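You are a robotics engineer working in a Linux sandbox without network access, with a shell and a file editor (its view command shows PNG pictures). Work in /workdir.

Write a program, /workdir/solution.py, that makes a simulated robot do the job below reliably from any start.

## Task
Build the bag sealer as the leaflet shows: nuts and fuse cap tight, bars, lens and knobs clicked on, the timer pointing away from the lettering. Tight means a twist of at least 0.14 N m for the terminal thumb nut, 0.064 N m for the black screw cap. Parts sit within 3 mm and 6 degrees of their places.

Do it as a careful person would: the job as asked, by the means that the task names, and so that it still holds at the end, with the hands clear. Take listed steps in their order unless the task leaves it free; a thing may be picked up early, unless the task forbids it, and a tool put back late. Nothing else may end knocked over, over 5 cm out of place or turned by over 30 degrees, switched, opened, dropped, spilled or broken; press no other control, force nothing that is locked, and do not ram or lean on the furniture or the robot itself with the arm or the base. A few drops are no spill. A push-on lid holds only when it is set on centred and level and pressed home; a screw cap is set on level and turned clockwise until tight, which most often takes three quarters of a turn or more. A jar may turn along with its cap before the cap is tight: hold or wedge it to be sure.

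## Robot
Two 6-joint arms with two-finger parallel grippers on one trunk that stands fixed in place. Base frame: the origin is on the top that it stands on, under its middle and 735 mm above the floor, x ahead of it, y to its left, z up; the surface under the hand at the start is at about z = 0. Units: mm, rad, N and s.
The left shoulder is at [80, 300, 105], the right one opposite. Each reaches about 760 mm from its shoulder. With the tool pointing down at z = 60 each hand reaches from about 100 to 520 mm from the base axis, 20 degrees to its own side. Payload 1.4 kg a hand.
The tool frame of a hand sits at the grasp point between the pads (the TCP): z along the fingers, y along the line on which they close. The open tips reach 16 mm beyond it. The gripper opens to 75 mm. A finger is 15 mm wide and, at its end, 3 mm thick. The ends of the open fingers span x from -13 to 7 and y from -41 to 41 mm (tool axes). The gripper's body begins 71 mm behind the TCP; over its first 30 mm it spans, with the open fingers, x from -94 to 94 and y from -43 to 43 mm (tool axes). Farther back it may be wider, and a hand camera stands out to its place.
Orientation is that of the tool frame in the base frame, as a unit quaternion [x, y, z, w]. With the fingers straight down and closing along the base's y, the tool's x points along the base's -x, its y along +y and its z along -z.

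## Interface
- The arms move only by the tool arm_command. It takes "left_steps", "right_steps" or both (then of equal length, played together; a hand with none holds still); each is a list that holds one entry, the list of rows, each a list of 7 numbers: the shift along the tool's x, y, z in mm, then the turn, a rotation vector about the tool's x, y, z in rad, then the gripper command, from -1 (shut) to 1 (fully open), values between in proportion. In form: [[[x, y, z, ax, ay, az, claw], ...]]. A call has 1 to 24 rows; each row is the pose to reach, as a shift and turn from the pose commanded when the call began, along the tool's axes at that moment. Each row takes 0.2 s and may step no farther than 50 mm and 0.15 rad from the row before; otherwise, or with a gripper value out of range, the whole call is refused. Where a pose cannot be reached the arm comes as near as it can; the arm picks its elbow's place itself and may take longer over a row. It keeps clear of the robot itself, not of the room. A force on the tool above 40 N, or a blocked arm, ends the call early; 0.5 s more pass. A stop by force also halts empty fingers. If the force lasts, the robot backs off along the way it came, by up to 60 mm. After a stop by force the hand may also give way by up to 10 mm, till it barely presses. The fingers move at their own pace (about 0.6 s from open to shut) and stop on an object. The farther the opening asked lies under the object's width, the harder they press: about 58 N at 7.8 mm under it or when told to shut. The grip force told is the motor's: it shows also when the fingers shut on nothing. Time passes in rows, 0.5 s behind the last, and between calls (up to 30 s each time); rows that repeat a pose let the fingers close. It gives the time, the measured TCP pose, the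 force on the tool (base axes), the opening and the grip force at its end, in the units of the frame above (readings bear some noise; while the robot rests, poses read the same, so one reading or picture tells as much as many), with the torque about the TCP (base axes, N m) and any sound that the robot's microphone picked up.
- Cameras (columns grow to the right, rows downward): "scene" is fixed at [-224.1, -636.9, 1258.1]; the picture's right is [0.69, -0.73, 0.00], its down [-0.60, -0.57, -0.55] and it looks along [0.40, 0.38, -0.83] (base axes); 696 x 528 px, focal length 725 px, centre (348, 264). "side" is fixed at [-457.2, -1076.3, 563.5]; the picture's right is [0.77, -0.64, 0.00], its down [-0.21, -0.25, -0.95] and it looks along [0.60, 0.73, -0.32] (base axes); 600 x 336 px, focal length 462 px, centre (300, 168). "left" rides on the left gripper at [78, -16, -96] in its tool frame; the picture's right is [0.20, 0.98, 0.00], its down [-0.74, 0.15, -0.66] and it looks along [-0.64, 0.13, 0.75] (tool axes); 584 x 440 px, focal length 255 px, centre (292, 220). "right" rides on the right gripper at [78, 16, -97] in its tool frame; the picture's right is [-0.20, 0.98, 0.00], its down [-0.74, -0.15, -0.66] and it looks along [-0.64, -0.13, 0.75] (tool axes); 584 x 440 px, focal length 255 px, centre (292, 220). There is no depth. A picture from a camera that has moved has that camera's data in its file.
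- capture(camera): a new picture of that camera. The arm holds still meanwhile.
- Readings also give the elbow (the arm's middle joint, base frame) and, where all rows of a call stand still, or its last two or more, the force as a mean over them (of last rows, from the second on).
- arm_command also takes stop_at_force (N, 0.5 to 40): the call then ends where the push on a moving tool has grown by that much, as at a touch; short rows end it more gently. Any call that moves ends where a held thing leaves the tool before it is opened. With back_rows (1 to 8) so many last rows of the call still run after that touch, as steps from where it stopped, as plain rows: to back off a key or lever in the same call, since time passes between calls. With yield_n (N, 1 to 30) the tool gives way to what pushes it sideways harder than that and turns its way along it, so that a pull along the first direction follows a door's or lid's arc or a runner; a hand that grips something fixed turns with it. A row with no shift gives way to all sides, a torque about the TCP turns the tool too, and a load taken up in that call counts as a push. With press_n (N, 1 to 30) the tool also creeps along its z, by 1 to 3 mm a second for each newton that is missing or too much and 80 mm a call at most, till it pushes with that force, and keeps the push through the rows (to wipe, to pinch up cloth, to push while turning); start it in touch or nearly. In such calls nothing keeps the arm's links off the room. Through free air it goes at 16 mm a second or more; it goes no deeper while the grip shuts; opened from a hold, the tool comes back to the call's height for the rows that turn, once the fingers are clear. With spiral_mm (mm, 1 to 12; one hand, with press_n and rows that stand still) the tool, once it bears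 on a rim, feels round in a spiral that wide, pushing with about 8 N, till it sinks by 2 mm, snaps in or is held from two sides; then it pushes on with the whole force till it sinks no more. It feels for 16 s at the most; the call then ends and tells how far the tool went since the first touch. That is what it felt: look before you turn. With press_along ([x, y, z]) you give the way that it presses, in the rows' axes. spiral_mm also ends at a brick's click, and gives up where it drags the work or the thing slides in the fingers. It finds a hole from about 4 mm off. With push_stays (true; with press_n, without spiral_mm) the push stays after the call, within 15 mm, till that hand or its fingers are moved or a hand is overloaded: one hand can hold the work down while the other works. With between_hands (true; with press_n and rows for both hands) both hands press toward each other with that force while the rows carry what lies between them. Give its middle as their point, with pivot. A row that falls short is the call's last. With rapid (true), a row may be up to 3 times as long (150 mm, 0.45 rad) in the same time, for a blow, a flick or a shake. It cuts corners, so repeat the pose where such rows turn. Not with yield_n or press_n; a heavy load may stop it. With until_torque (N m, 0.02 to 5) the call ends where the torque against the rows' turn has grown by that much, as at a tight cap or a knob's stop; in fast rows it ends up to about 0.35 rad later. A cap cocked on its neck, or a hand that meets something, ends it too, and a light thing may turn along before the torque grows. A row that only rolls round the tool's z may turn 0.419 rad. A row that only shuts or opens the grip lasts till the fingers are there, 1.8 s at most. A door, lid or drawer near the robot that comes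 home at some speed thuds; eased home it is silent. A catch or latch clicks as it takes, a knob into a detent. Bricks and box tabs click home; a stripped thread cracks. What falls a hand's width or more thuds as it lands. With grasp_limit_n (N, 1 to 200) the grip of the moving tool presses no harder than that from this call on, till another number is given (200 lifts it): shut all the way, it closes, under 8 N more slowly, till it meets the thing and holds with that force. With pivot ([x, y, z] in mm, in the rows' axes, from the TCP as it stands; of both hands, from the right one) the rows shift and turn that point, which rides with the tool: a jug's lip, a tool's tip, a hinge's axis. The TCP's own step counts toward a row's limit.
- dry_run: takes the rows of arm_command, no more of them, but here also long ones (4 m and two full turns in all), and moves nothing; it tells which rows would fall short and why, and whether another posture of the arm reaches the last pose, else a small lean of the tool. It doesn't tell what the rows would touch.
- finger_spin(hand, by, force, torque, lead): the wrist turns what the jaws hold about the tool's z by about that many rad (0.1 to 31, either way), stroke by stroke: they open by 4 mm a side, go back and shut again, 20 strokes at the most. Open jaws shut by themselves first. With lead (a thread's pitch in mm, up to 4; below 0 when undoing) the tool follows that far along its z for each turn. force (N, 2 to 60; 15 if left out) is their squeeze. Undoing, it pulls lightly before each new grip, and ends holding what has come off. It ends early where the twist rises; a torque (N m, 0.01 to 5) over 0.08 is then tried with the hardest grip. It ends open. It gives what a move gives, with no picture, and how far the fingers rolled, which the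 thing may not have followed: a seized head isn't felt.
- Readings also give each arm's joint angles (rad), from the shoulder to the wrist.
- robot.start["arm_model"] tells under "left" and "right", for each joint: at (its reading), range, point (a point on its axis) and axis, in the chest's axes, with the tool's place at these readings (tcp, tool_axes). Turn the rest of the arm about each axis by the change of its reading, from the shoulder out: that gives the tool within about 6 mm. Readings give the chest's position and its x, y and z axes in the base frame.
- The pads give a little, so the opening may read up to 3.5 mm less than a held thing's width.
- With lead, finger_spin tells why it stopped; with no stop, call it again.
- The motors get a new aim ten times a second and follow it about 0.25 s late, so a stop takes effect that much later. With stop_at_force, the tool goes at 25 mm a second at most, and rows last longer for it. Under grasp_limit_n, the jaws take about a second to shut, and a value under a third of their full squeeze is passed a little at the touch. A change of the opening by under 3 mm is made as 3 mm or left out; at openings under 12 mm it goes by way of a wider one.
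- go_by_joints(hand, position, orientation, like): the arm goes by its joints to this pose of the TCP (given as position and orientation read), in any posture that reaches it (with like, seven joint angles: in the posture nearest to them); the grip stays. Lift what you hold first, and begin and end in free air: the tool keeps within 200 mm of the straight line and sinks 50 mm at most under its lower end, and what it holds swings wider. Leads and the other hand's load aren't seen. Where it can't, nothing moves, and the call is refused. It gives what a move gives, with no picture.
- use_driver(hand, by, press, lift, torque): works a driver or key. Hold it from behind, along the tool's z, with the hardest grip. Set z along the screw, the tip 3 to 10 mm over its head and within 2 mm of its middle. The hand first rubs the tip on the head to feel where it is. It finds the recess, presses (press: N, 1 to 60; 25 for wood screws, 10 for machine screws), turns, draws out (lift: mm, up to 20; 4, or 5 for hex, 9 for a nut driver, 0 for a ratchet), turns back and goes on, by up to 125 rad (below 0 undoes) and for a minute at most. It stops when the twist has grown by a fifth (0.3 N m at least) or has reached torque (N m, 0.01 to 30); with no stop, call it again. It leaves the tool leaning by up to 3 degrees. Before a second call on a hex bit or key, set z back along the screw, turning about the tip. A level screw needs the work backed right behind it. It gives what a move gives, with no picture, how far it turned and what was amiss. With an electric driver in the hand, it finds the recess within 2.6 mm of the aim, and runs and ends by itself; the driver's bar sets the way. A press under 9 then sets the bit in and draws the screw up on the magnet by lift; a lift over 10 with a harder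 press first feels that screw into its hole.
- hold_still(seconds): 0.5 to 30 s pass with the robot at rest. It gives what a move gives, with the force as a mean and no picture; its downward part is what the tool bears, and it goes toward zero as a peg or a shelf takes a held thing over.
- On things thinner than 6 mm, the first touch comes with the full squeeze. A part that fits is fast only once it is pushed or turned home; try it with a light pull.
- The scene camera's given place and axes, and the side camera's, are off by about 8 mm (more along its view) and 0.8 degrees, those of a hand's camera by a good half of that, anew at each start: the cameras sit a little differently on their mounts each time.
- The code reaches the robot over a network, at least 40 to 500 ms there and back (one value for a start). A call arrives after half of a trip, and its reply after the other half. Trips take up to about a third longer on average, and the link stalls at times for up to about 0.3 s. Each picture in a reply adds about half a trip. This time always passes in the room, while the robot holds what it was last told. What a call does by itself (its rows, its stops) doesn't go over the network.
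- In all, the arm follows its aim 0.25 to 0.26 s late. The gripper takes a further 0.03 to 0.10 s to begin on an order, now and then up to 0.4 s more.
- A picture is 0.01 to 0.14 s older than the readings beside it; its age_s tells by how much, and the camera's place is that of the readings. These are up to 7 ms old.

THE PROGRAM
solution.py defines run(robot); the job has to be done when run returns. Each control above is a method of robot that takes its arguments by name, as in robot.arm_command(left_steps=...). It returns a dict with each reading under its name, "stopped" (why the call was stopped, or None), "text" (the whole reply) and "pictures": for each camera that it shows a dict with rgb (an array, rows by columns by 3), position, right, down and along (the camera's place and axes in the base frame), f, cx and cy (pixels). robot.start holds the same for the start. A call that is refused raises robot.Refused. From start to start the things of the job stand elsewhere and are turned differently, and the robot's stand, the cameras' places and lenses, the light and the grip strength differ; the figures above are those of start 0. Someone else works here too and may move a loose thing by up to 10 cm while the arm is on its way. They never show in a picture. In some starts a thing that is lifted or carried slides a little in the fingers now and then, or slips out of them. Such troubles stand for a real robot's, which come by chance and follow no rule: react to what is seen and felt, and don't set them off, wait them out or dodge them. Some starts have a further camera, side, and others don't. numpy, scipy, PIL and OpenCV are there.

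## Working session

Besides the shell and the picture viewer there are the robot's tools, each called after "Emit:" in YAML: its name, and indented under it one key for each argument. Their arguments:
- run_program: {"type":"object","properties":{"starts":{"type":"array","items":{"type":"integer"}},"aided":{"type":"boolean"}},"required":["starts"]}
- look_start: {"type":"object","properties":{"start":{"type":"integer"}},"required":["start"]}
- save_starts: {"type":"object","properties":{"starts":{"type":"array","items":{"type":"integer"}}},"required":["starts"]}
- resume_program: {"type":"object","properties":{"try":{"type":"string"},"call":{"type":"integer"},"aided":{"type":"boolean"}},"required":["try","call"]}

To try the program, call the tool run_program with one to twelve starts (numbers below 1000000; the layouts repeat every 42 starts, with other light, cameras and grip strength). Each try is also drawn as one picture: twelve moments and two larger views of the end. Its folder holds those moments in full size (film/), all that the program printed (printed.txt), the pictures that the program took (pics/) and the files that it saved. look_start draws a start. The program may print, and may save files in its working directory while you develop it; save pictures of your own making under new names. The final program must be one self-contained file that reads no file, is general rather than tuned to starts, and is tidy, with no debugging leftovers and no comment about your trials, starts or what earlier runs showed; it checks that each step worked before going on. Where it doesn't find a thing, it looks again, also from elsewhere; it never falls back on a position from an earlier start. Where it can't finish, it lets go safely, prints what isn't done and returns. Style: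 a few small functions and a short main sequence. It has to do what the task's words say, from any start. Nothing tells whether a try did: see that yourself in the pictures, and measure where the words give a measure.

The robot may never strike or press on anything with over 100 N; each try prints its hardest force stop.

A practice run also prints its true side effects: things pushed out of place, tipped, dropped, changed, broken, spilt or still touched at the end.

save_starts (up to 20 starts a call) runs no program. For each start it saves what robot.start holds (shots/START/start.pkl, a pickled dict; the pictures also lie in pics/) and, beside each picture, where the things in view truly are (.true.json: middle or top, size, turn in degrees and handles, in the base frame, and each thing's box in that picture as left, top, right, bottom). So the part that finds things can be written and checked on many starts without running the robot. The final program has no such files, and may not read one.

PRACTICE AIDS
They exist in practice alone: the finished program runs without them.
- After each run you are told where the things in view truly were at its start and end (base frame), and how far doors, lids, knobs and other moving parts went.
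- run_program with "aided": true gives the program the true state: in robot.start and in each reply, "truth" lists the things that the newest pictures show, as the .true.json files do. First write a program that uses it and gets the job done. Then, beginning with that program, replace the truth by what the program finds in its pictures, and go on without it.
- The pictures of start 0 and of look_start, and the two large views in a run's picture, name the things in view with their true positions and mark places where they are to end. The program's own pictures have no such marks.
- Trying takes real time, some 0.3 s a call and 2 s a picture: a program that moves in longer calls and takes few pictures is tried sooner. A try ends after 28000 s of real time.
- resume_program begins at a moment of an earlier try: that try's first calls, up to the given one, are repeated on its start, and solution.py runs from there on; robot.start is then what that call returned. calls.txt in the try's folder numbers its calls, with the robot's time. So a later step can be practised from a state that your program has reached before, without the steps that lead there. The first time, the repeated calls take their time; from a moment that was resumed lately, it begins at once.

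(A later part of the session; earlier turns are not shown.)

```bash
cd /workdir && cat src/d_models.py src/h_cell.py
```

```text
# ---------------------------------------------------------------- the gripper and the things of the job

def fingers(gap, grow=0.0):
    """Two wedges, from sections: z, back x, offset of the pad, thickness."""
    sections = [(15.8 + grow, -4.5, 0, 2.6), (10.5, -9.7, 0, 3.9), (-8.5, -25.4, 0.65, 5.9), (-53, -68, 4.9, 20.1), (-61.5, -76, 5.15, 20.2)]
    shape = Shape([Solid([(x, side * (gap / 2 + y), z) for z, back, pad, thick in sections[k:k + 2]
                          for x, y in ((6 + grow, pad - grow), (6 + grow, pad + thick + grow),
                                       (back - grow, 0.77 * pad - grow), (back - grow, pad + 0.7 * thick + grow))], BLACK)
                   for side in (-1, 1) for k in range(4)])
    z = shape.points[shape.ends, 2]
    shape.crease &= (abs(z[:, 0] - z[:, 1]) > 1) | (z.max(1) < -61)
    return shape


DECK = 62.0
SEAL, HINGE = at(68, 12, DECK), at(-150, 12, DECK + 30)
SPRING_PEG, HOLDER, LAMP, DIAL = at(-48, 12, DECK), at(-40, -37, DECK), at(12, -40, DECK), at(-98, -33, DECK)
SOCKET = at(-65, -80)


def body_shape():
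    """The sealer's body: x runs from the hinge to the seal, and the lettering faces -y."""
    solids = [box((-175, 175), (-54.85, 54.85), (3.1, DECK), TEAL, 4.1),
              lathe([(4.7, 0), (4.7, 14.2), (3.6, 17.7)], STEEL, SPRING_PEG),
              rod(10.9, 0, 5.2, BLACK, HOLDER), rod(7, 5.2, 19.2, BLACK, HOLDER),
              lathe([(4.4, 0), (4.4, 6), (3, 8.8)], CREAM, LAMP),
              rod(6, 0, 1.8, STEEL, DIAL), lathe([(2.85, 1.8), (2.85, 10.2), (2, 12.6)], STEEL, DIAL, 12)]
    for k in range(8):
        half = 1.0 if k else 1.6
        solids.append(box((16.1, 20.8), (-half, half), (0, 0.3), WHITE, frame=DIAL @ turn(Z, 90 - k * 270 / 7)))
    cheek = [(13.7 * np.cos(a), 13.7 * np.sin(a)) for a in np.linspace(0, np.pi, 11)] + [(-13.7, -30), (13.7, -30)]
    saddle = [(0, -30), (0, -17.1), (9.8, -7.1), (16.9, -7.1), (16.9, -30)]
    for half in (np.eye(4), turn(Z, 180)):
        seal, hinge = SEAL @ half, HINGE @ half
        solids += [box((-50, 50), (16.1, 26.5), (0, 1.4), STEEL, frame=seal),
                   box((65.55, 68.45), (-10.3, 10.3), (0, 6.4), STEEL, frame=seal),
                   rod(6.9, 0, 15.7, BRASS, seal @ at(82)), rod(2.3, 15.7, 32.2, BRASS, seal @ at(82)),
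                   Solid(place(hinge, [(x, y, z) for x, z in cheek for y in (13.75, 19.55)]), TEAL),
                   Solid(place(hinge, [(x, y, z) for x, z in saddle for y in (-13.6, 13.6)]), TEAL)]
        for side in (-1, 1):
            solids += [box((55.8, 65.55), (7.75 * side, 10.3 * side), (0, 6.4), STEEL, frame=seal),
                       lathe([(2.05, 1.4), (2.05, 9.3), (1.2, 11.2)], STEEL, seal @ at(36 * side, 18.8), 12)]
    return Shape(solids)


def tray_outline(colour):
    """Only the outline of a tray, since its rim shows several lines close together."""
    shape = Shape([box((-105, 105), (-120, 120), (0, 10.3), colour, 1.2)])
    shape.crease[:] = False
    return shape


def tray_shape(colour):
    solids = [box((-104, 104), (-119, 119), (1, 6), colour)]
    for k in (-1, 1):
        solids += [box((-105, 105), (116 * k, 120 * k), (0, 10.3), colour), box((101 * k, 105 * k), (-120, 120), (0, 10.3), colour)]
    if colour == BLUE:
        solids += [box((x - 3, x + 3), (17, 47), (6, 15), BLUE) for x in (-50, 50)]
        solids += [rod(radius, 6, top, BLUE, at(x, -75)) for x, radius, top in ((-60, 1.7, 11), (0, 1.7, 11), (60, 4, 18))]
    else:
        solids += [box((50, 70), (y - 2, y + 2), (6, 15), GREY) for y in (-9, 16)] + [rod(8, 6, 14, GREY, SOCKET)]
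    return Shape(solids)


def hole(radius, z, colour, frame=np.eye(4)):
    """The mouth of a hole, as a flat spot on a face."""
    return lathe([(radius, z - 0.15), (radius, z + 0.15)], colour, frame, 14)


LEAFLET = Shape([box((0, 1.5), (-212, 212), (1, 300), WHITE, frame=turn(Y, 27.5))])
REST = Shape([box((15, 215), (-25, 25), (-26, -7), TAN)])
SIDES, ACROSS = (-1, 1), turn(X, 90)
SHAPES = {name: Shape(solids) for name, solids in {
    "insulator": [box((-64.9, 64.9), (-6.9, 6.9), (0.2, 15.9), WHITE)],
    "strip": [box((-75, 75), (-3.05, 3.05), (0.5, 1.1), STEEL), *(rod(7.7, 0.2, 3.6, COPPER, at(82 * k)) for k in SIDES),
              *(hole(3.65, 3.6, STEEL, at(82 * k)) for k in SIDES)],
    "nut": [rod(6, 0, 4.5, BRASS), rod(10.35, 4.5, 14, BRASS), hole(3.5, 14, BRASS)],
    "cover": [box((-54.1, 54.1), (-9.55, 9.55), (0.7, 19.6), TAN),
              *(box((-54.1, 54.1), (9.55 * k, 15.2 * k), (0.3, 0.9), TAN) for k in SIDES)],
    "bar": [box((-50, 50), (-7.8, 7.8), (0, 8), STEEL), box((-12.7, 12.7), (-4.7, 4.7), (6.5, 30), BLACK, 1.5),
            *(hole(3, z, STEEL, at(36 * k)) for k in SIDES for z in (0, 8))],
    "spring": [rod(8.4, 0.5, 40.5, STEEL)],
    "fuse": [rod(2.9, 0, 6, STEEL), rod(2.85, 6, 26, CREAM), rod(2.9, 26, 32, STEEL)],
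    "timer": [lathe([(13.85, 0), (13.85, 16.4), (12.45, 18)], CREAM), hole(4, 0, CREAM)],
    "lens": [lathe([(7.75, 0), (7.75, 10), (7.3, 12.5), (5.4, 15), (2, 16.4)], ORANGE), hole(5, 0, ORANGE)],
    "cap": [lathe([(11.55, 0.1), (11.55, 26.2), (10.75, 29.8)], BLACK)],
    "lever": [box((5, 289.8), (-12.7, 12.7), (-5.9, 10.5), TEAL, 1.2), rod(12.1, -12.6, 12.6, TEAL, ACROSS),
              box((-39, -9), (-12.65, 12.65), (-2.2, 16.5), STEEL, 1.2),
              lathe([(4.8, 10.5), (4.8, 19.6), (4, 22.5)], STEEL, at(262), 12)],
    "pin": [rod(8.7, 0, 17.9, RED), lathe([(2.7, 0), (2.7, -43.5), (1.4, -45.9)], STEEL, sides=12)],
    "knob": [rod(9, 0, 17, BLACK), lathe([(14, 17), (19.45, 21.3), (19.45, 29.8), (17.05, 34)], BLACK)]}.items()}


# ---------------------------------------------------------------- the work cell

SURVEY = [(0, 340, 175, 9, 0), (0, 430, 150, 13, 0), (25, 430, 150, 13, 0), (40, 340, 175, 9, 0), (15, 340, 175, 9, 0),
          (35, 230, 175, 5, 0), (30, 180, 165, 3, 100), (-10, 230, 175, 5, 0), (-30, 180, 165, 3, -100), (-55, 230, 175, 5, 0),
          (-70, 330, 175, 9, 0), (-45, 340, 175, 9, 0), (-30, 430, 150, 13, 0), (-15, 340, 175, 9, 0)]


def true_mount(given, views):
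    """Where a camera sits on its hand, by how the open fingers show in its views."""
    shape, cov = fingers(75), doubt((2.5, 2.9, 6), 0.4, given)
    starts = [given @ at(*shift) @ inv(given) for shift in itertools.product((-4, 0, 4), (-4, 0, 4), (-8, 0, 8))]
    T = max((fit(shape, T, cov, views) for T in starts), key=lambda found: found.support).T
    for _ in range(2):
        T = fit(shape, T, cov / 16, views).T
    return inv(T) @ given


class Cell:
    """The two arms and all that is known to be on the table."""

    def __init__(self, robot):
        self.arms = [Arm(robot, side) for side in ("left", "right")]
        self.arms[0].other, self.arms[1].other = self.arms[::-1]
        self.body, self.rest = Thing("body", body_shape()), Thing("rest", REST)
        self.parts = parts(self.body)
        self.lever = self.parts[-1].base
        self.trays = [Thing("tray", tray_shape(colour), outline=tray_outline(colour)) for colour in (BLUE, GREY)]
        self.obstacles = [Thing("mast", Shape([rod(55, 0, 110, BLACK, at(30, -20))]), np.eye(4))]
        self.views, self.surveys, self.known = [], 0, False

    def things(self, *but):
        return [thing for thing in (self.body, *self.trays, self.rest, *self.parts) if thing.T is not None and thing not in but]

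    def scenery(self, *but):
        return [(thing.shape, thing.T) for thing in self.things(*but)]

    def ground(self, *but):
        return Ground(self.things(*but) + self.obstacles)

    def level(self, points):
        """The height of the table, the tray or the body's deck under each point."""
        within = lambda thing, *half: (abs(place(inv(thing.T), points)[..., :2]) < half).all(-1)
        return np.maximum(DECK * within(self.body, 175, 55), 6 * (within(self.trays[0], 103, 118) | within(self.trays[1], 103, 118)))

    def hover(self, part, T):
        """How high the lowest spot of a part in this pose is over that level."""
        points = place(T, part.points)
        return points[:, 2].min() - self.level(points[points[:, 2] < points[:, 2].min() + 1].mean(0))

    def survey(self):
        """Looks over the table with each hand, each time from other places, and finds each camera's colour cast and place."""
        ground, shift, self.views = self.ground(), [8 * np.sin(2 * self.surveys), 0, 0, 0, 0], []
        self.surveys += 1
        for arm in self.arms:
            arm.anchor()
            self.travel(arm, posture(arm, *PARKED))
            arm.open(75)
        for arm in self.arms:
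            views = []
            for stop in SURVEY:
                choices = posture(arm, *np.add(stop, shift)) + np.outer(np.arange(0, 0.6, 0.05), UP)
                self.travel(arm, choices[np.argmax(ground.leeway(arm, choices, 20) > 0)])
                views.append(arm.look())
            self.travel(arm, posture(arm, *PARKED))
            gain = TABLE / np.median([tone for view in views for tone in table_tone(view.rgb)], 0)
            arm.gain = arm.gain * gain
            for view in views:
                view.rgb *= gain
                view.T, view.near = arm.given, []
            if arm.mount is arm.given:
                arm.mount = true_mount(arm.given, views[::4])
            for view in views:
                view.near = [(fingers(75, 0.7), inv(arm.mount))]
            self.views += views
        self.place_views()

    def place_views(self):
        for view in self.views:
            view.tool = moved(view.read, view.slopes @ view.arm.flaws)
            view.T = view.tool @ view.arm.mount

    def calibrate(self, marks, blurs):
        """Finds the flaws of both arms together with the places of some large things."""
        cov = block_diag(*[np.diag(FLAW_SIZE ** 2)] * 2, *[doubt((15, 15, 0.01), (0.001, 0.001, 4))] * len(marks))
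        slots = np.split(np.eye(len(cov)), np.cumsum([len(FLAW_SIZE)] * 2 + [6] * len(marks))[:-1])
        for blur in blurs:
            sights = []
            for view, (mark, slot) in itertools.product(self.views, zip(marks, slots[2:])):
                if view.pixels(place(mark.T, mark.outline.points))[1].mean() > 0.2:
                    frame = inv(mark.T) @ view.tool
                    H = slot - adjoint(frame) @ view.slopes @ slots[self.arms.index(view.arm)]
                    sights.append(Sight(view, mark.outline, mark.T, [(m.outline, m.T) for m in marks if m is not mark], H, doubt(0.5, 0.2, frame)))
            found = align(sights, cov, 400, blur, sum((FLAW_MEAN - arm.flaws) @ slot for arm, slot in zip(self.arms, slots)))
            for arm, slot in zip(self.arms, slots):
                arm.flaws = arm.flaws + slot @ found.step
            for mark, slot in zip(marks, slots[2:]):
                mark.T = moved(mark.T, slot @ found.step)
            self.place_views()
        log('calibrated', found.support)

    def route(self, arm, goal):
        """A way to these joint angles, with the elbow opened and the shoulder raised as far as the arm and the things on the table ask."""
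        ground, ends = self.ground(), np.array([arm.chain.solve(arm.aim)[0][0], goal])
        detours = [np.maximum(ends - [0, 0, bend, 0, 0, 0], np.minimum(ends, 0.15)) for bend in (0, 0.25, 0.5)]
        detour = detours[np.argmin([crowding(arm, np.linspace(*way, 20)).max() + k for k, way in enumerate(detours)])]
        for margin, lifts in itertools.product((16, 6), sorted(itertools.product((0, 0.1, 0.2, 0.35, 0.5, 0.7), repeat=2), key=sum)):
            corners = np.vstack([ends[0], detour, ends[1]]) + np.outer(np.repeat(lifts, 2), UP)
            if ground.leeway(arm, np.vstack([np.linspace(*corners[k:k + 2], n) for k, n in enumerate((4, 40, 4))]), margin).min() > 0:
                return [q for last, q in itertools.pairwise([ends[0], *corners, goal]) if (q != last).any()]
        raise Trouble(f"the {arm.side} arm has no free way")

    def travel(self, arm, goal):
        arm.offset = np.eye(4)
        arm.follow(self.route(arm, goal), 30 if arm.load else 45)
        arm.anchor()

    def make_way(self, arm, tool):
        """Parks the other hand out of this one's way to a pose."""
        aside, parked = (posture(arm.other, *spot) for spot in (ASIDE, PARKED))
        choices = [aside] if abs(tool[1, 3] - arm.other.chain.points[0, 1]) < 170 else [aside, parked]
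        if abs(choices - arm.other.q).max(1).min() > 0.1:
            self.travel(arm.other, choices[-1])

    def approach(self, arm, tool, least):
        """Goes to where the hand is safely above a pose, and gives that height."""
        self.make_way(arm, tool)
        ground = self.ground()
        height = next((h for h in range(least, 140, 10) if ground.leeway(arm, arm.raised(tool, h), 10) > 4), 140)
        self.travel(arm, arm.raised(tool, height))
        return height

    def locate(self, arm):
        """Takes a picture and corrects the hand's pose by how the body shows in it."""
        view, body, tool = arm.look(), self.body, arm.tool
        others = self.scenery(body) + ([(arm.load.shape, arm.held)] if arm.load else [])
        fits = []
        for size in itertools.takewhile(lambda _: not fits or fits[0].support < 0.6, (1.5, 5)):
            fits.append(fit(body.shape, body.T, doubt(size, size / 3, inv(body.T) @ tool), [view], others, count=1500))
        found = fits[-1] if fits[-1].support > fits[0].support + 0.02 else fits[0]
        if found.support < 0.35:
            snap(view,[(body.shape,body.T)],'lost')
            raise Trouble("the body is not where it was")
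        log('    locate',*('%.2f'%f.support for f in fits), twist(inv(tool) @ body.T @ inv(found.T) @ tool)*DEG)
        arm.offset = body.T @ inv(found.T) @ arm.offset
        view.T = arm.tool @ arm.mount
        return view

    def measure(self, arm, view):
        """Finds how the part sits in the fingers. The farther it seems to have slid in them, the better that has to show."""
        part, tool, pads = arm.load, arm.tool, pose(place(arm.taken, arm.grip.contact))
        if not arm.holds:
            raise Trouble(f"the {part.name} is not well in the fingers")

        def refit(hold, mm=1, degrees=2, across=1.0):
            cov = doubt((mm, 0.2 * across, mm if mm > 1 else part.sharp), (across, degrees, 0.7 * across), inv(hold) @ pads)
            found = fit(part.shape, tool @ hold, cov, [view], self.scenery())
            return found.support, inv(tool) @ found.T

        (best, hold), taken = refit(arm.taken), arm.taken
        log('    measure %.2f'%best, twist(inv(pads)@hold@inv(taken)@pads)*DEG)
        for swing, mm, degrees in [(0, 4, 10)] + [(swing, 1, 2) for swing in (-5, 5, -10, 10) if not part.round]:
            support, slid = refit(refit(pads @ turn(Y, swing) @ inv(pads) @ taken, mm, degrees, 0.1)[1])
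            slide = twist(inv(pads) @ slid @ inv(taken) @ pads)
            support -= 0.04 + 0.012 * norm(slide[:3]) + 0.2 * norm(slide[3:])
            if support > best:
                log('    SLID %.2f'%support, slide*DEG)
                best, hold, arm.taken = support, slid, slid
        arm.hold = inv(tool) @ pointed(part, tool @ hold, [view], 25)
        snap(view,[(part.shape,arm.held),(self.body.shape,self.body.T)],'m_'+part.name)
```

```bash
cd /workdir && cat src/g_plan.py
```

```text
# ---------------------------------------------------------------- the parts, how each may be held, and where it goes

class Thing:
    def __init__(self, name, shape, T=None, outline=None):
        self.name, self.shape, self.T, self.outline = name, shape, T, outline or shape


@dataclass
class Grip:
    """A point of a part between the pads, the hand's pose on the part, and the part's width there."""
    contact: np.ndarray
    tool: np.ndarray
    width: float
    cost: float
    final: bool


# the tilts at which a part may lie, where these are not 0, 90 and 180 degrees
RESTS = {"insulator": (0, 90), "strip": (0,), "cover": (0, 106, 180), "bar": (0, 98), "spring": (0, 90), "fuse": (0, 90),
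         "pin": (90, 180), "knob": (0, 120, 180)}
# how far over its seat a part is surely guided, so that it may drop or be pushed the rest of the way
GUIDED = {"cover": 5, "spring": 10, "fuse": 11, "cap": 13, "pin": 6}
RIMS = {"cap": 9.5, "lens": 6.4, "timer": 7}
# how far beyond the TCP the pads may take hold, and the cost of each
INSETS = {7: 0, 11: 0.3, 13: 1.5}
TILTS = np.arange(-180, 180, 7.5)
TO_CAMERA = unit(np.array([78, 0, -105]))


class Part(Thing):
    """
    seat: its place on its base. depth: how far above that it first meets the base. stop: how far above it the
    sliding ends. turns: its symmetry about z. holds: (x, z, width) of the places to grip it by; those with a
    turn of the hand added serve only to lay it down anew. push: the most force that it takes to get it home.
    twist: the torque that makes it tight. thread: the least number of turns that this takes.
    """

    def __init__(self, name, base, seat, depth, stop, turns, holds, squeeze, push=0, twist=0.0, thread=0):
        super().__init__(name, SHAPES[name], outline=Shape(SHAPES[name].solids[:{"pin": 1, "lever": 2}.get(name)]))
        self.base, self.seat, self.depth, self.stop = base, seat, depth, stop
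        self.squeeze, self.push, self.clicks, self.twist, self.thread = squeeze, push, push > 20, twist, thread
        self.points = self.shape.sample(5)
        self.middle = (self.shape.points.min(0) + self.shape.points.max(0)) / 2
        self.tip, self.loose = self.shape.points[:, 2].min(), stop * bool(twist)
        self.round = np.ptp(self.shape.points[:, 0]) < 90
        self.symmetries = turn(Z, np.arange(turns) * 360 / turns)
        self.rests = RESTS.get(name, (0, 90, 180))
        self.perches = {"lever": (13, 0), "strip": (9, 0)}.get(name, (0,))
        self.guided, self.sure = GUIDED.get(name, stop + 2.6), 0.33 if name == "fuse" else 0.45
        self.steady = self.handled = self.suspect = self.done = False
        self.rolls, self.tries = name in ("insulator", "cover", "lever"), 0
        self.hinged, self.sharp = name == "lever", 0.25 if name == "spring" else 1.0
        self.care = (0.3 if self.hinged else 1, 1)
        self.grips, self.dislike, self.missed = [], np.zeros((2, 1)), []
        spins = [0] if turns > 1 else range(0, 360, 15 if self.round else 180)
        for (x, z, width, *spare), spin, (inset, extra) in itertools.product(holds, spins, INSETS.items()):
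            tools = at(x, 0, z) @ turn(Z, spin) @ (*spare, np.eye(4))[0] @ turn(Y, TILTS + 180) @ at(1, 0, -inset)
            end_on = abs(tools[:, 2, :3] @ TO_CAMERA)
            blind = (end_on < 0.45) * (name in RIMS) + (end_on > 0.89) * (name == "pin")
            costs = 0.06 * abs(x - holds[0][0]) + (1.25 if spare else 0.1 * abs(z - holds[0][1])) + extra + 8 * blind
            costs[(abs(TILTS) > 90) & (name == "cover") & (not spare)] = np.inf
            self.grips += [Grip(np.array([x, 0, z]), tool, width, cost, not spare) for tool, cost in zip(tools, costs)]

    @property
    def goal(self):
        return self.base.T @ self.seat

    def shun(self, arm, tried):
        """Makes an arm and a grip that have been tried, and the grips like it, less welcome."""
        self.dislike[int(arm.side == "right")] += 0.5
        for grip in self.grips:
            grip.cost += 2.5 * (angle(grip.tool[:3, 2], tried.tool[:3, 2]) < 10)

    def forget(self):
        """Gives up the pose, and makes its spot less believable."""
        self.missed.append(place(self.T, self.middle))
        self.T = None

    def ends(self, z):
        """The points at this height that have to be in place: one for a round part, else two."""
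        return np.array([(0, 0, z)] if self.round else [(k * (30 if self.hinged else 60), 0, z) for k in SIDES])


def parts(body):
    """The parts in the leaflet's order."""
    along = lambda z, width, *xs: [(x, z, width) for x in xs]
    lever = Part("lever", body, HINGE @ turn(Y, -9.5), 25, 16, 1, [*along(3.5, 25.4, 60, 40, 85), (70, 2.3, 16.4, ACROSS)], 58)
    return [Part("insulator", body, SEAL, 6.4, 0, 2, [*along(10.5, 14, 0, -22, 22), (0, 8, 15.7, ACROSS)], 45),
            Part("strip", body, SEAL @ at(0, 0, 15.7), 16.5, 8, 2, [*along(0.8, 6, 0, -25, 25), (82, 2.2, 15.4)], 15),
            *(Part("nut", body, SEAL @ at(82 * k, 0, 19.3), 12.9, 6, 24, [(0, 10, 20.7)], 50, twist=0.14, thread=6) for k in SIDES),
            Part("cover", body, SEAL, 16.8, 0, 2, [*along(13.5, 19, 0, -20, 20), (0, 10, 19.3, ACROSS), (0, 2, 30.4, np.eye(4))], 15),
            *(Part("bar", body, SEAL @ at(0, 18.8 * k, 1.4), 9.8, 5, 2, [(0, 25, 9.4), (0, 23, 25.4, turn(Z, 90))], 58, 38) for k in (1, -1)),
            Part("spring", body, SPRING_PEG, 17.7, 0, 24, [(0, 31, 17), (0, 36, 17)], 15),
            Part("fuse", body, HOLDER, 19.2, 4, 24, [(0, 27, 6)], 15),
            Part("timer", body, DIAL @ at(0, 0, 1.8), 10.8, 5, 1, [(0, 11, 28)], 58, 38),
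            Part("lens", body, LAMP, 8.8, 3.5, 24, [(0, 9, 15.5)], 40, 38),
            Part("cap", body, HOLDER @ at(0, 0, 5.2), 27, 6, 24, [(0, 20, 23), (0, 15, 29.7, ACROSS)], 35, twist=0.064, thread=2),
            lever,
            Part("pin", body, HINGE @ at(0, -19.6) @ ACROSS, 45.3, 0, 24, [(0, 11, 17.4), (0, -12, 5.4, np.eye(4))], 58, 10),
            Part("knob", lever, at(262, 0, 10.5), 12, 6, 24, [(0, 26, 39)], 58, 38)]


# ---------------------------------------------------------------- free room

BULK = Shape([*(box((-94, 94), (y, y + 21.5), (-101, -71), BLACK) for y in (-43, 0, 21.5)), box((-94, 100), (-55, 55), (-130, -101), BLACK),
              lathe([(30, -225), (62, -190), (62, -145)], BLACK, at(-44), 8)]).sample(14)
# the wrist's motor, which does not roll with the hand
MOTOR = Shape([lathe([(31, 60), (31, 90)], BLACK, at(-44, 0, -166) @ turn(Y, -90), 12)]).sample(14)
# balls that stand for the left hand and its camera where it comes near an arm: x, y, z and radius
HAND = np.array([(77, -17, -115, 16), (-45, 0, -118, 64), *((x, k * y, z, radius) for k in SIDES
                                                           for x, y, z, radius in ((-2, 13, 6, 11), (-1, 30, -52, 7), (-72, 26, -55, 16)))])


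@functools.cache
def finger_points(gap):
    return fingers(gap).sample(3.5)


class Ground:
    """The heights of the things on the table, in cells of 1 mm."""
    corner, size = np.array([-150, -750]), np.array([950, 1550])

    def __init__(self, things):
        self.grown = {0: np.zeros(self.size, np.float32)}
        for thing in things:
            for solid in thing.shape.solids:
                ends = place(thing.T, solid.points)[:, :2] - self.corner
                (x0, y0), (x1, y1) = np.clip([ends.min(0) - 1, ends.max(0) + 2], 0, self.size).astype(int)
                a, b, c, d = np.float32(solid.planes @ inv(thing.T) @ at(*self.corner)).T[..., None, None]
                x, y = np.ogrid[x0:x1, y0:y1]
                level = -(a * np.float32(x) + b * np.float32(y) + d) / np.where(abs(c) < 1e-4, 1e-4, c)
                upper = c.ravel() > -1e-4
                top, cells = level[upper].min(0), self.grown[0][x0:x1, y0:y1]
                np.maximum(cells, np.where(top >= level[~upper].max(0), top, 0), out=cells)

    def heights(self, points, margin):
        """The height of all that lies within the margin of each point."""
        if margin not in self.grown:
            self.grown[margin] = cv2.dilate(self.grown[0], np.ones((2 * margin + 1,) * 2, np.uint8))
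        cells = np.clip(points[..., :2] - self.corner + 0.5, 0, self.size - 1).astype(int)
        return self.grown[margin][cells[..., 0], cells[..., 1]]

    def gap(self, points, margin):
        return (points[..., 2] - self.heights(points, margin)).min(-1)

    def drop(self, part, T):
        """The pose moved straight down or up till the part just touches what is under it."""
        return at(0, 0, -self.gap(place(T, part.points), 0)) @ T

    def clearance(self, tools, gap, margin):
        """By how much the fingers keep the margin at each of the poses."""
        return self.gap(place(tools, finger_points(round(gap))), margin) - margin

    def headroom(self, arm, q, margin):
        """By how much the rest of the hand and the wrist keep the margin in each of the postures."""
        bulk = place(arm.forward(q), BULK), place(arm.forward(q * [1, 1, 1, 1, 1, 0]), MOTOR)
        return self.gap(np.concatenate(bulk, -2), margin) - margin

    def leeway(self, arm, q, margin):
        """The least of the two, and of the same for what the hand holds."""
        tools = arm.forward(q)
        room = np.minimum(self.clearance(tools, arm.gap, margin), self.headroom(arm, q, max(margin, 7)))
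        return np.minimum(room, self.gap(place(tools @ arm.hold, arm.load.points), margin) - margin) if arm.load else room

    def opening(self, tool, width):
        """The widest useful opening of the fingers round something this wide."""
        return next((width + extra for extra in (16, 12, 9) if self.clearance(tool, width + extra, 2) > -1), width + 6)


# ---------------------------------------------------------------- choosing grips and ways

PARKED, ASIDE = (25, 300, 175, 9, 0), (65, 260, 175, 7, 0)


def posture(arm, outward, radius, height, pitch, roll):
    """Joint angles for a hand that is swung outward from straight ahead, mirrored for the right arm."""
    T = at(*arm.chain.points[0, :2]) @ turn(Z, outward * arm.sign) @ at(radius, 0, height) @ turn(Y, -pitch) @ turn(Z, roll * arm.sign) @ DOWN
    return arm.chain.solve(T)[0][0]


def crowding(arm, q, other=None):
    """A cost that rises steeply as the hand comes near the foot or the upper arm of its own arm, or of the other where that stands aside."""
    balls = place(arm.chain.forward(q), HAND[:, :3] * [1, arm.sign, 1])
    joints = other.chain.links(posture(other, *ASIDE)[None]) if other else arm.chain.links(q)
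    foot, shoulder, elbow = joints[2].swapaxes(0, 1)[:3, :, None]
    to_foot = norm(np.maximum(abs(balls - foot * [1, 1, 0]) - [46, 97, 51], 0), axis=2)
    to_limb = [norm(balls - point, axis=2) - (41 if k else 50) for k, point in enumerate(np.linspace(shoulder, elbow, 12))]
    return np.exp((18 - (np.min([to_foot, *to_limb], 0) - HAND[:, 3]).min(1)) / 5)


def effort(arm, tools, ground, width, push=0):
    """How awkward each pose is for a hand that opens round something this wide, and pushes down; endless where it cannot."""
    lean = np.degrees(np.arccos(np.clip(-tools[..., 2, 2], -1, 1)))
    cost = (lean / 30) ** 2 + (tools[..., 2, 1] / 0.25) ** 2
    good = lean < 62
    for refused in arm.refused:
        good &= norm((tools - refused) * [1, 1, 1, 0.015], axis=(-2, -1)) > 0.15
    if good.any():
        q, room = arm.solve(tools[good], 1)
        if push:
            strain = -push * (tools[good][:, 2:3, :3] @ arm.chain.jacobian(q)[:, :3])[:, 0] / STIFFNESS
            room = np.minimum(room, arm.chain.solve(arm.chain.forward(q + strain))[1] + 0.06)
            cost[good] += (norm(strain[:, 3:], axis=1) / 0.2) ** 4
        cost[good] += (0.25 / np.maximum(room, 0.01)) ** 2
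        good[good] = room > 0.09
    if good.any():
        q = q[room > 0.09]
        cost[good] += crowding(arm, q) + crowding(arm, q, arm.other) + np.exp(np.minimum(2 - ground.headroom(arm, q, 7) / 2, 9))
        good &= cost < 60
    if good.any():
        tight = np.minimum(ground.clearance(tools[good], width, 1), ground.clearance(tools[good], width + 6, 1))
        cost[good] += 1.5 * (ground.clearance(tools[good], width + 12, 3) < -1) + 0.7 * (tight < 1.5) + (tight < 0) * (8 - 4 * tight)
        good[good] = tight > -3
    return np.where(good, cost, np.inf)


def options(arms, part, ground, *places):
    """For each arm and grip: which of the part's symmetric poses suits best at all of the places (pose, push), and its cost."""
    tools = part.symmetries @ np.array([grip.tool for grip in part.grips])[:, None]
    widths, cost = np.array([grip.width for grip in part.grips]), np.zeros((2, *tools.shape[:2]))
    for (k, arm), (T, push), width in itertools.product(enumerate(arms), places, set(widths)):
        cost[k, widths == width] += effort(arm, T @ tools[widths == width], ground, width, push) / len(places)
    return places[0][0] @ part.symmetries[cost.argmin(2)], cost.min(2) + [grip.cost for grip in part.grips] + part.dislike


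def resting_places(cell, part, ground, tilts):
    """Poses in which a part may be laid down for a new grip, on free and level spots all over the table."""
    yaws = lambda tilt: range(0, 360, 30) if tilt or len(part.symmetries) == 1 else range(0, 180, 180 if part.round else 30)
    ways = [turn(Z, yaw) @ turn(X, tilt) @ pose(-part.middle) for tilt in tilts for yaw in yaws(tilt)]
    corners = [place(thing.T, thing.shape.points)[:, :2] for thing in (cell.body, *cell.trays)]
    table = ConvexHull(np.vstack([*corners, [(40, -330), (40, 330)]])).equations
    shifts = np.array(sorted(itertools.product(range(-48, 49, 12), range(-72, 73, 24), [0]), key=norm))
    for way, x, y in itertools.product(ways, (190, 290, 390), (-330, -160, 0, 160, 330)):
        spots, points = shifts + [x, y, 0], place(way, part.points)
        under, level = spots[:, None] + points * [1.3, 1.3, 0], cell.level(spots)
        free = (cell.level(under) == level[:, None]).all(1) & (ground.heights(under, 10).max(1) < level + 2)
        free &= (under[:, ::4, :2] @ table[:, :2].T + table[:, 2] < 5).all((1, 2))
        free &= ((level < DECK) | (way[2, 2] > 0.9)) & (norm(abs(spots) - cell.arms[0].chain.points[0], axis=1) > 175)
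        for k in np.flatnonzero(free)[:1]:
            yield at(*spots[k, :2], level[k] - points[:, 2].min()) @ way


def rolling_move(cell, part, ground):
    """A move that lays a long part down so aslant that it falls a quarter turn nearer to upright."""
    starts, taking = options(cell.arms, part, ground, (part.T, 0))
    moves = []
    for T, roll in itertools.product(resting_places(cell, part, ground, [90 * (part.T[2, 2] < -0.7)]), (-30, 30)):
        ends, putting = options(cell.arms, part, ground, (at(0, 0, 9) @ T @ pose(part.middle) @ turn(X, roll) @ pose(-part.middle), 0))
        k, g = np.unravel_index((taking + putting).argmin(), taking.shape)
        moves.append(((taking + putting)[k, g], cell.arms[k], part.grips[g], starts[k, g], ends[k, g], False))
    cost, *best = min(moves, key=lambda move: move[0], default=[np.inf])
    log('plan',part.name,best and best[0].side,'roll %.1f'%cost,len(moves))
    if np.isinf(cost):
        raise Trouble(f"no hand can turn the {part.name} upright")
    return best


def plan(cell, part):
    """The first move on the cheapest way to the seat: arm, grip, the part's pose as taken and as put, and whether that is the seat."""
    ground = cell.ground(part)
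    if part.rolls and part.T[2, 2] < 0.7:
        return rolling_move(cell, part, ground)
    starts, taking = options(cell.arms, part, ground, (part.T, 0))
    home = (part.goal, 28) if part.clicks else (part.goal @ at(0, 0, part.stop), 0)
    ends, seating = options(cell.arms, part, ground, home, (part.goal @ at(0, 0, part.depth + 3), 0))
    onward = seating = seating + np.where([grip.final for grip in part.grips], 0, np.inf)
    tilts = [0] if part.rolls else [tilt for tilt in part.rests if tilt < 100 and (part.name, tilt) != ("fuse", 0)]
    direct = (taking + seating).min() <= taking.min() + 6
    spots = [] if direct else [options(cell.arms, part, ground, (T, 0)) for T in resting_places(cell, part, ground, tilts)]
    if spots:
        poses, costs = map(np.array, zip(*spots))
        slants = np.arange(-5, 6) if part.name == "bar" else np.arange(-3, 4)
        putting = np.array([np.roll(costs.reshape(len(spots), 2, -1, len(TILTS)), -k, 3).reshape(costs.shape) + 3.4 * abs(k / slants[-1]) ** 3 for k in slants])
        for _ in range(3):
            via = putting + 4 + (costs + onward).min((1, 2))[:, None, None]
            onward = np.minimum(seating, via.min((0, 1)))
    k, g = np.unravel_index((taking + onward).argmin(), taking.shape)
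    log('plan',part.name,cell.arms[k].side,'take %.1f on %.1f direct %.1f'%(taking[k,g],onward[k,g],(taking+seating).min()),'spots',len(spots),'contact',part.grips[g].contact,'tilt',TILTS[g%len(TILTS)],'inset %.0f'%(inv(part.grips[g].tool)@np.r_[part.grips[g].contact,1])[2])
    if not np.isfinite(taking + onward)[k, g]:
        raise Trouble(f"no hand can get the {part.name} to its place")
    arm, grip = cell.arms[k], part.grips[g]
    if seating[k, g] <= onward[k, g]:
        return arm, grip, starts[k, g], part.goal @ inv(home[0]) @ ends[k, g], True
    choices = []
    for slant, spot in np.transpose(np.unravel_index(via[:, :, k, g].argsort(None)[:12], via.shape[:2])):
        other = g - g % len(TILTS) + (g + slants[slant]) % len(TILTS)
        T = poses[spot, k, other] @ part.grips[other].tool @ inv(grip.tool)
        T = pose((poses[spot, k, other] - landed(cell, part, T))[:3, 3] * [1, 1, 0]) @ T
        choices.append((via[slant, spot, k, g] + effort(arm, T @ grip.tool[None], ground, grip.width)[0], T))
    return arm, grip, starts[k, g], min(choices, key=lambda choice: choice[0])[1], False


def checked_plan(cell, part):
    """The best move whose poses the robot says that it can reach."""
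    for _ in range(80):
        arm, grip, start, end, final = chosen = plan(cell, part)
        for T in (start, end, end @ at(0, 0, part.depth + 3))[:2 + final]:
            cell.make_way(arm, T @ grip.tool)
            if not arm.reaches(cell.route(arm, arm.raised(T @ grip.tool, 40)), T @ grip.tool, grip.width + 12):
                break
        else:
            return chosen
    raise Trouble(f"no hand can reach the {part.name}")


def best_stroke(cell, part):
    """The arm, and the longest clockwise run of its hand's poses round a part that is to be screwed down."""
    ground, runs = cell.ground(part), []
    for arm, grip in itertools.product(cell.arms, part.grips[:2 * len(TILTS)]):
        tools = part.goal @ at(0, 0, 3) @ turn(Z, -np.arange(0, 720, 7.5)) @ grip.tool
        cost = np.tile(effort(arm, tools[:48], ground, grip.width + 6), 2)
        for good, run in itertools.groupby(range(96), key=lambda k: cost[k] < 6):
            run = list(run)[:24]
            if good:
                runs.append((len(run) - 3 * (cost[run].mean() + 5 * grip.cost), arm, grip, tools[run]))
    if not runs or len(max(runs, key=lambda run: run[0])[3]) < 4:
        raise Trouble(f"no hand can turn the {part.name}")
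    return max(runs, key=lambda run: run[0])[1:]
```

```bash
cd /workdir && cat src/j_move.py src/k_main.py
```

```text
# ---------------------------------------------------------------- taking a part and laying it down

def clamped(part, grip, hold):
    """How a part that lies between the open fingers will sit once they have shut on it."""
    rolls = part.round and abs(grip.tool[2, 1]) < 0.5
    axis, contact = hold[:3, :3] @ (Z if rolls else grip.tool[:3, 1]), place(hold, grip.contact)
    return pose(contact * [1, 0, 1], np.cross(axis, unit(axis * [1, 0, 1]) if rolls else Y)) @ pose(-contact) @ hold


def reach_for(cell, arm, part, grip):
    """Comes down round a part step by step, looking at it after each. False if it proves to lie the other way round."""
    known, views, lean = part.T, [], 0.5 if part.steady else 4
    arm.open(cell.ground(part).opening(known @ grip.tool, grip.width))
    top = cell.approach(arm, known @ grip.tool, 40)
    cov = doubt((3, 3, 2 * part.sharp), (lean, lean, 4 if part.round else 1.5), inv(known) @ pose(place(known, part.middle)))
    if part.round:
        cov[5] = cov[:, 5] = 0
    for height in [*range(top, 30, -25), 14, 0]:
        goal = arm.raised(part.T @ grip.tool, height)
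        arm.creep(goal)
        if height < 30:
            arm.settle(arm.forward(goal), place(inv(grip.tool), part.ends(0) / 3 + grip.contact), 1.2)
        views.append(arm.look())
        found = fit(part.shape, known, cov, views, cell.scenery(part), (0.3, 0.1), 300)
        part.T = pointed(part, moved(known, found.steps[-1]), views[-1:], 30)
        log('    see h%d'%height,np.array(found.supports)*100, twist(inv(known)@part.T)*DEG, 'miss', twist(inv(arm.tool)@part.T@grip.tool)*DEG)
        snap(views[-1],[(part.shape,part.T)],'p_'+part.name)
        if found.supports[-1] < 0.6 * part.sure:
            raise Trouble(f"the {part.name} is not where it was")
        if height == 14 and turn_round(part, views):
            arm.creep(arm.raised(arm.tool, 30))
            return False
    return True


def pick(cell, arm, part, grip):
    """Grips the part that lies between the fingers, lifts it and looks how it sits."""
    arm.hold = arm.taken = clamped(part, grip, inv(arm.tool) @ part.T)
    arm.grip, arm.source = grip, part.T
    if norm(place(arm.hold, grip.contact) - place(inv(grip.tool), grip.contact)) > 4.5:
        raise Trouble(f"the fingers did not get round the {part.name}")
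    arm.shut(part.squeeze)
    log('  gap', arm.gap, 'width', grip.width, arm.reply[arm.side+'_grasp_force'])
    if not arm.holds:
        arm.open(grip.width + 10)
        raise Trouble(f"the fingers did not shut on the {part.name} alone")
    arm.load, part.T, part.handled = part, None, True
    if within(arm, part.depth):
        draw_out(arm)
    arm.creep(arm.raised(arm.tool, 25))
    cell.measure(arm, arm.look())


def release(cell, arm):
    """Opens the fingers and takes them away: upward, or backward where one of them lies under the part."""
    part, tool = arm.load, arm.tool
    part.T, part.steady, arm.load = arm.held, False, None
    arm.open(min(cell.ground(part).opening(tool, arm.grip.width), arm.grip.width + 12))
    under = abs(tool[2, 1])
    arm.creep(arm.raised(tool @ at(0, 0, -8 - 25 * under), 20 * (1 - under)))


def set_down(cell, arm, T):
    """Lays the held part down in about this pose, which may be a little aslant, and lets it go."""
    part, tool = arm.load, T @ inv(arm.hold)
    if np.isinf(effort(arm, tool[None], cell.ground(), arm.grip.width)):
        tool = T @ arm.grip.tool
    floor = place(landed(cell, part, T), part.points)[:, 2].min()
    top = cell.approach(arm, tool, 25)
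    cell.measure(arm, arm.look())
    tool = at(0, 0, floor - place(tool @ arm.hold, part.points)[:, 2].min()) @ tool
    tool = at(0, 0, max(0, -1 - cell.ground().clearance(tool, arm.gap + 6, 1))) @ tool
    for height in (*range(top, 10, -20), 3, -2):
        arm.creep(arm.raised(tool, height), 3)
    release(cell, arm)
    part.T = landed(cell, part, part.T)


# ---------------------------------------------------------------- putting a part in its place

# where to try a part, in mm from its seat: along the camera's view, where a picture tells least, and across it
PECKS = np.array([(0, 0), (0.9, 0.4), (0, -0.4), (1.8, 0), (-0.9, 0), (0, 0.9), (0, -0.9), (-1.8, 0)])


def heights(arm, seat):
    """How far the ends of the held part still are from a seat, along the way in."""
    return place(inv(seat) @ arm.held, arm.load.ends(0))[:, 2]


def within(arm, height):
    """Whether the held part is on its way in, at less than this height over its seat."""
    ends = arm.load.ends(0)
    misses = place(inv(arm.load.goal) @ arm.held @ arm.load.symmetries, ends) - ends
    return ((norm(misses[..., :2] * arm.load.care, axis=2) < 5.5) & (misses[..., 2] > -3.5) & (misses[..., 2] < height)).all(1).any()


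def way_in(arm, entry):
    """The turn, for each mm, of the one joint that moves the part's tip most nearly along its way in; and a frame with z along that move."""
    _, axes, points = arm.chain.links(arm.joints(entry @ inv(arm.hold)))
    moves = np.cross(axes, place(entry, arm.load.tip * Z) - points) @ entry[:3, :3]
    k = 1 if entry[2, 2] > 0.9 else abs(unit(moves)[:5, 2]).argmax()
    return np.eye(6)[k] / moves[k, 2], entry @ pose(turn=np.cross(Z, unit(moves[k] / moves[k, 2])))


def before(arm, entry, distance):
    """The joint angles that hold the part this far before its entry: the last 8 mm on the arc of one joint, the rest above."""
    q = arm.joints(entry @ inv(arm.hold)) + min(distance, 8) * way_in(arm, entry)[0]
    return arm.raised(arm.forward(q), max(distance - 8, 0))


def take_bearings(cell, arm):
    """Looks where the hand is, how the part sits in it, and how the thing stands that is to take the part."""
    view, base = cell.locate(arm), arm.load.base
    cell.measure(arm, view)
    if base is not cell.body:
        others = cell.scenery(base) + [(arm.load.shape, arm.held)]
        base.T = fit(base.shape, base.T, doubt((0.5, 0.5, 0.3), (0.7, 1, 0.4)), [view], others, count=800).T
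        log('    base',twist(inv(base.goal)@base.T)*DEG)


def line_up(cell, arm, spot, care):
    """Brings the part to 5 mm before a spot over its seat, till the picture shows it there; care weighs the miss in x and y."""
    part = arm.load
    for _ in range(5):
        take_bearings(cell, arm)
        entry = part.goal @ pose(spot)
        goal, points = arm.forward(before(arm, entry, 5)), place(arm.hold, part.ends(part.tip))
        frame = way_in(arm, entry)[1][:3, :3] * [*care, 1]
        miss = (place(goal, points) - place(arm.tool, points)) @ frame
        log('  miss', miss.ravel(), 'tilt %.1f'%angle(goal[:3,2],arm.tool[:3,2]), 't', arm.reply['t'])
        if norm(miss[:, :2], axis=1).max() < 0.55 and abs(miss[:, 2]).max() < 2.8:
            return
        arm.settle(goal, points, 0.4, frame)
    if abs(miss).max() > 5:
        raise Trouble(f"the {part.name} does not come over its place")


def enter(arm, entry):
    """Moves the part 3 mm past an entry by one joint alone, so that friction keeps the other joints where they are."""
    rate, length = -way_in(arm, entry)[0], heights(arm, entry).mean() + 3
    aim, q = arm.chain.solve(np.array([arm.aim, arm.read]))[0]
    steps = np.outer(np.minimum(np.arange(2, max(length, 0) + 4, 2), length), rate)
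    arm.play(np.where(rate != 0, q + arm.lead(q, np.sign(rate)) + steps, aim))


def wiggle(arm, force):
    """Pushes lightly and rocks the wrist round, to free a part that has caught."""
    push, around = arm.strain(force), np.arange(16) * np.pi / 4
    rocking = np.outer(np.cos(around), [0, 0, 0, 1, 0, 0]) + np.outer(np.sin(around), [0, 0, 0, 0, 1, 1])
    arm.bear(np.vstack([push + rocking * (arm.lead(arm.q, np.ones(6)) + 0.008), push, push]))


def slide_in(arm, seat):
    """Feeds the part toward its seat, to its stop or till it will go no farther."""
    part, least, stalls = arm.load, np.inf, 0
    while (left := heights(arm, seat).mean() - part.stop) > 0.8:
        step = min(left + 2, 6)
        stalls = 0 if left < least - 0.3 * step else stalls + 1
        if stalls and (left < 2.5 or stalls > 2 or part.hinged):
            return
        if stalls:
            wiggle(arm, -seat[:3, 2] * (4 * stalls if part.push else 4))
            state(arm,seat,'  wiggled')
        least, left = min(least, left), heights(arm, seat).mean() - part.stop
        arm.creep(arm.joints(seat @ at(0, 0, part.stop + max(left - step, -2)) @ inv(arm.hold)), 2.5)
        state(arm,seat,'  slid')


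def insert(cell, arm):
    """Brings the held part before its seat, slides it in and pushes it home; where it catches, draws back and aims anew."""
    part, entry = arm.load, arm.load.goal @ at(0, 0, arm.load.depth)
    top = cell.approach(arm, arm.forward(before(arm, entry, 8)), 20)
    take_bearings(cell, arm)
    for distance in (*range(top + 8, 15, -20), 6):
        arm.creep(before(arm, entry, distance))
    away, pushes = unit(-(inv(arm.hold) @ arm.mount)[:3, 3] * [1, 1, 0]), 0
    for offset in PECKS @ [away, np.cross(Z, away)]:
        line_up(cell, arm, offset + part.depth * Z, part.care)
        seat, arm.sounds = part.goal @ pose(offset), ""
        state(arm,seat,'  lined')
        enter(arm, seat @ at(0, 0, part.depth))
        state(arm,seat,'  entered')
        slide_in(arm, seat)
        take_bearings(cell, arm)
        state(arm,part.goal,'  looked')
        truth_log(cell,arm,part)
        if arm.clicked or within(arm, part.guided):
            if bed(cell, arm) if part.hinged else push_home(arm):
                return
            pushes += 1
        draw_out(arm)
        if pushes > 2 or angle(arm.hold[:3, 2], arm.grip.tool[2, :3]) > 8:
            break
    if part.name == "pin":
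        cell.lever.done, cell.lever.suspect = False, True
    raise Trouble(f"the {part.name} does not go in")


def bed(cell, arm):
    """Lowers the lever's hub into its saddle and works it to the bottom, to which it does not slide by itself. True if it lies there."""
    part = arm.load
    arm.creep(before(arm, part.goal, 7))
    line_up(cell, arm, Z, (1, 0.3))
    state(arm,part.goal,'  over bed')
    enter(arm, part.goal @ pose(Z))
    state(arm,part.goal,'  entered bed')
    truth_log(cell,arm,part)
    for shift in (-5, 5, 0):
        arm.creep(arm.joints(part.goal @ at(shift, 0, -4) @ inv(arm.hold)), 2.5)
        state(arm,part.goal,'  rocked')
        truth_log(cell,arm,part)
    arm.relax()
    take_bearings(cell, arm)
    state(arm,part.goal,'  bedded')
    truth_log(cell,arm,part)
    return within(arm, 6)


def draw_out(arm):
    """Takes the held part back along its way in, to before its entry."""
    part, tool, now = arm.load, arm.tool, heights(arm, arm.load.goal).mean()
    for height in np.r_[now + 12:part.depth:12, part.depth + 7]:
        arm.creep(arm.joints(pose((height - now) * part.goal[:3, 2]) @ tool))


def push_home(arm):
    """Pushes the part harder and harder, till a step past its click or with the most that it needs. False if it does not stay clicked."""
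    way, forces = -arm.held[:3, 2], range(10, arm.load.push + 1, 4)
    try:
        for force in forces:
            last = arm.clicked or force == forces[-1]
            arm.press(force * way)
            state(arm,arm.load.goal,'  push %d'%force)
            if last:
                arm.relax()
                state(arm,arm.load.goal,'  relaxed')
                if arm.clicked:
                    break
    except Trouble:
        arm.relax()
    return arm.clicked or not arm.load.clicks


def inspect(cell, arm, part, height):
    """Looks where a part lies that has been let go and should be this high over its seat."""
    view, frame = cell.locate(arm), pose(part.middle)
    exact, loose = (fit(part.shape, T, doubt(mm, degrees, frame), [view], cell.scenery(part), count=500)
                    for T, mm, degrees in ((part.goal @ at(0, 0, height), (0.7, 0.7, 0.4), 1), (part.T, (2.5, 2.5, 2), 3)))
    found, least = (loose, 0.48) if loose.support > exact.support + 0.06 else (exact, 0.33)
    part.T = found.T
    log('  inspect %.2f %.2f'%(exact.support,loose.support),twist(inv(part.goal)@exact.T)*DEG,twist(inv(part.goal)@loose.T)*DEG)
    snap(view,[(part.shape,part.T)],'r_'+part.name)
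    truth_log(cell,arm,part)
    if found.support < least:
        part.forget()
        raise Trouble(f"the {part.name} is not where it was let go")


def in_place(part, height):
    """Whether a part is seen to lie at its seat, or no more than this high over it."""
    ends, slack = (part.ends(0), 2.3) if part.name == "pin" else (part.ends(part.middle[2]), 1)
    for T in inv(part.goal) @ part.T @ part.symmetries:
        miss = place(T, ends) - ends
        if angle(T[:3, 2], Z) < 8 * slack and norm(miss[:, :2], axis=1).max() < 2.4 * slack and miss[:, 2].mean() < height + 2.4 * slack:
            return True
    return False


# ---------------------------------------------------------------- screwing

IDLE_TWIST = 0.11  # N m that the joints' friction may add to the reading


def stroke(arm, part, path):
    """Grips the part, turns it along a path and opens. True if it resists with more twist than it needs, or the grip slips on it."""
    arm.shut(part.squeeze)
    if not arm.holds:
        raise Trouble(f"the fingers did not shut on the {part.name} alone")
    try:
        arm.trace(path + arm.strain(-2 * Z))
        tight = arm.reply[arm.side + "_wrist_torque"][2] > part.twist + IDLE_TWIST
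    except Trouble as trouble:
        if "left the tool" not in str(trouble):
            raise
        tight = True
    r=arm.reply; log('  stroke',tight,'gap',arm.gap,r[arm.side+'_grasp_force'],'torque',r[arm.side+'_wrist_torque'],'F',r[arm.side+'_wrist_force'],'lag',arm.lag*1000,'t',r['t'])
    arm.open(arm.grip.width + 12)
    return tight


def tighten(cell, part):
    """Turns a nut or cap clockwise, stroke by stroke, down its thread and on till it has three times been felt to be tight."""
    arm, grip, tools = best_stroke(cell, part)
    log('stroke',arm.side,len(tools)*7.5,'lean %.0f'%angle(tools[0,:3,2],-Z))
    arm.open(grip.width + 12)
    top = cell.approach(arm, tools[0], 25)
    cell.locate(arm)
    for height in (*range(top, 10, -20), 0):
        arm.creep(arm.raised(tools[0], height))
    cell.locate(arm)
    path, tight, arm.grip = arm.solve(tools)[0], 0, grip
    for _ in range(11 * 48 // len(tools)):
        arm.settle(tools[0], place(inv(grip.tool), [grip.contact]), 1.5)
        part.thread -= (len(tools) - 1) / 48
        tight += stroke(arm, part, path) and part.thread < 0
        if tight == 3:
            break
        arm.trace(path[abs(path - arm.q).max(1).argmin() + 1::-1])
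    arm.creep(arm.raised(arm.tool, 25))
    inspect(cell, arm, part, 0)
    if tight < 3 or not in_place(part, 0):
        raise Trouble(f"the {part.name} does not come tight")


# ---------------------------------------------------------------- the job

def look_round(cell):
    """Finds the furniture and all parts that are not yet mounted."""
    cell.survey()
    find_furniture(cell)
    for part in cell.parts:
        if part.done:
            part.T = part.goal
        elif part.name == "fuse" and part.T is None:
            part.T = cell.trays[1].T @ SOCKET @ at(0, 0, 6)
    seek(cell, [part for part in cell.parts if not part.done], cell.views)
    cell.known = True
    dev_report(cell)


def let_go(cell):
    """Puts back what a hand still holds, and lifts both hands."""
    for arm in cell.arms:
        with contextlib.suppress(Trouble):
            if arm.load and norm((arm.held - arm.load.goal)[:3, 3]) < arm.load.depth + 4:
                draw_out(arm)
        with contextlib.suppress(Trouble):
            if arm.load and arm.holds:
                set_down(cell, arm, arm.source)
        with contextlib.suppress(Trouble):
            if arm.claw < -0.99:
                if arm.load:
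                    arm.load.T, arm.load = cell.ground().drop(arm.load, arm.held), None
                arm.open(arm.gap + 12)
            arm.creep(arm.raised(arm.tool, 30))


def move(cell, part):
    """One move of a part: into its place, or to where it can be gripped better."""
    try:
        arm, grip, part.T, goal, final = checked_plan(cell, part)
        part.shun(arm, grip)
        if not reach_for(cell, arm, part, grip):
            return
    except Trouble:
        part.forget()
        raise
    pick(cell, arm, part, grip)
    if not final:
        set_down(cell, arm, goal)
        truth_log(cell,arm,part)
        return
    part.seat = inv(part.base.T) @ goal
    insert(cell, arm)
    try:
        release(cell, arm)
    finally:
        part.done, part.suspect = part.clicks and arm.clicked, False
    truth_log(cell,arm,part)
    if not part.clicks:
        inspect(cell, arm, part, part.loose)


def advance(cell, part):
    """Takes a part one step nearer to being mounted."""
    if part.T is None:
        for other in cell.parts:
            other.T = other.T if other.done else None
        raise Trouble(f"the {part.name} is not to be seen")
    if part.clicks or part.suspect or not in_place(part, part.loose):
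        return move(cell, part)
    if part.twist:
        tighten(cell, part)
    part.done = True


def build(cell):
    """Mounts the parts in their order; after any trouble, looks round anew and goes on from what is there."""
    while part := next((part for part in cell.parts if not part.done), None):
        if not part.tries: log('==',part.name,'t',max(a.reply['t'] for a in cell.arms),'cpu %.0f'%time.process_time())
        dev_cap(cell)
        part.tries += 1
        if part.tries > 18:
            raise Trouble(f"the {part.name} could not be mounted")
        try:
            if not cell.known or part.T is None:
                look_round(cell)
            advance(cell, part)
        except Trouble as trouble:
            log('TROUBLE',trouble)
            let_go(cell)
            cell.known = False
        if part.done:
            part.T = part.goal


def run(robot):
    watch(robot)
    cell = Cell(robot)
    try:
        build(cell)
    except (Trouble, robot.Refused) as trouble:
        print(f"Stopped, as {trouble}. Not done:", ", ".join(part.name for part in cell.parts if not part.done))
        let_go(cell)
    for arm in cell.arms:
        with contextlib.suppress(Trouble):
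            cell.travel(arm, posture(arm, *PARKED))
    log('end t',max(a.reply['t'] for a in cell.arms),'cpu',time.process_time())
```

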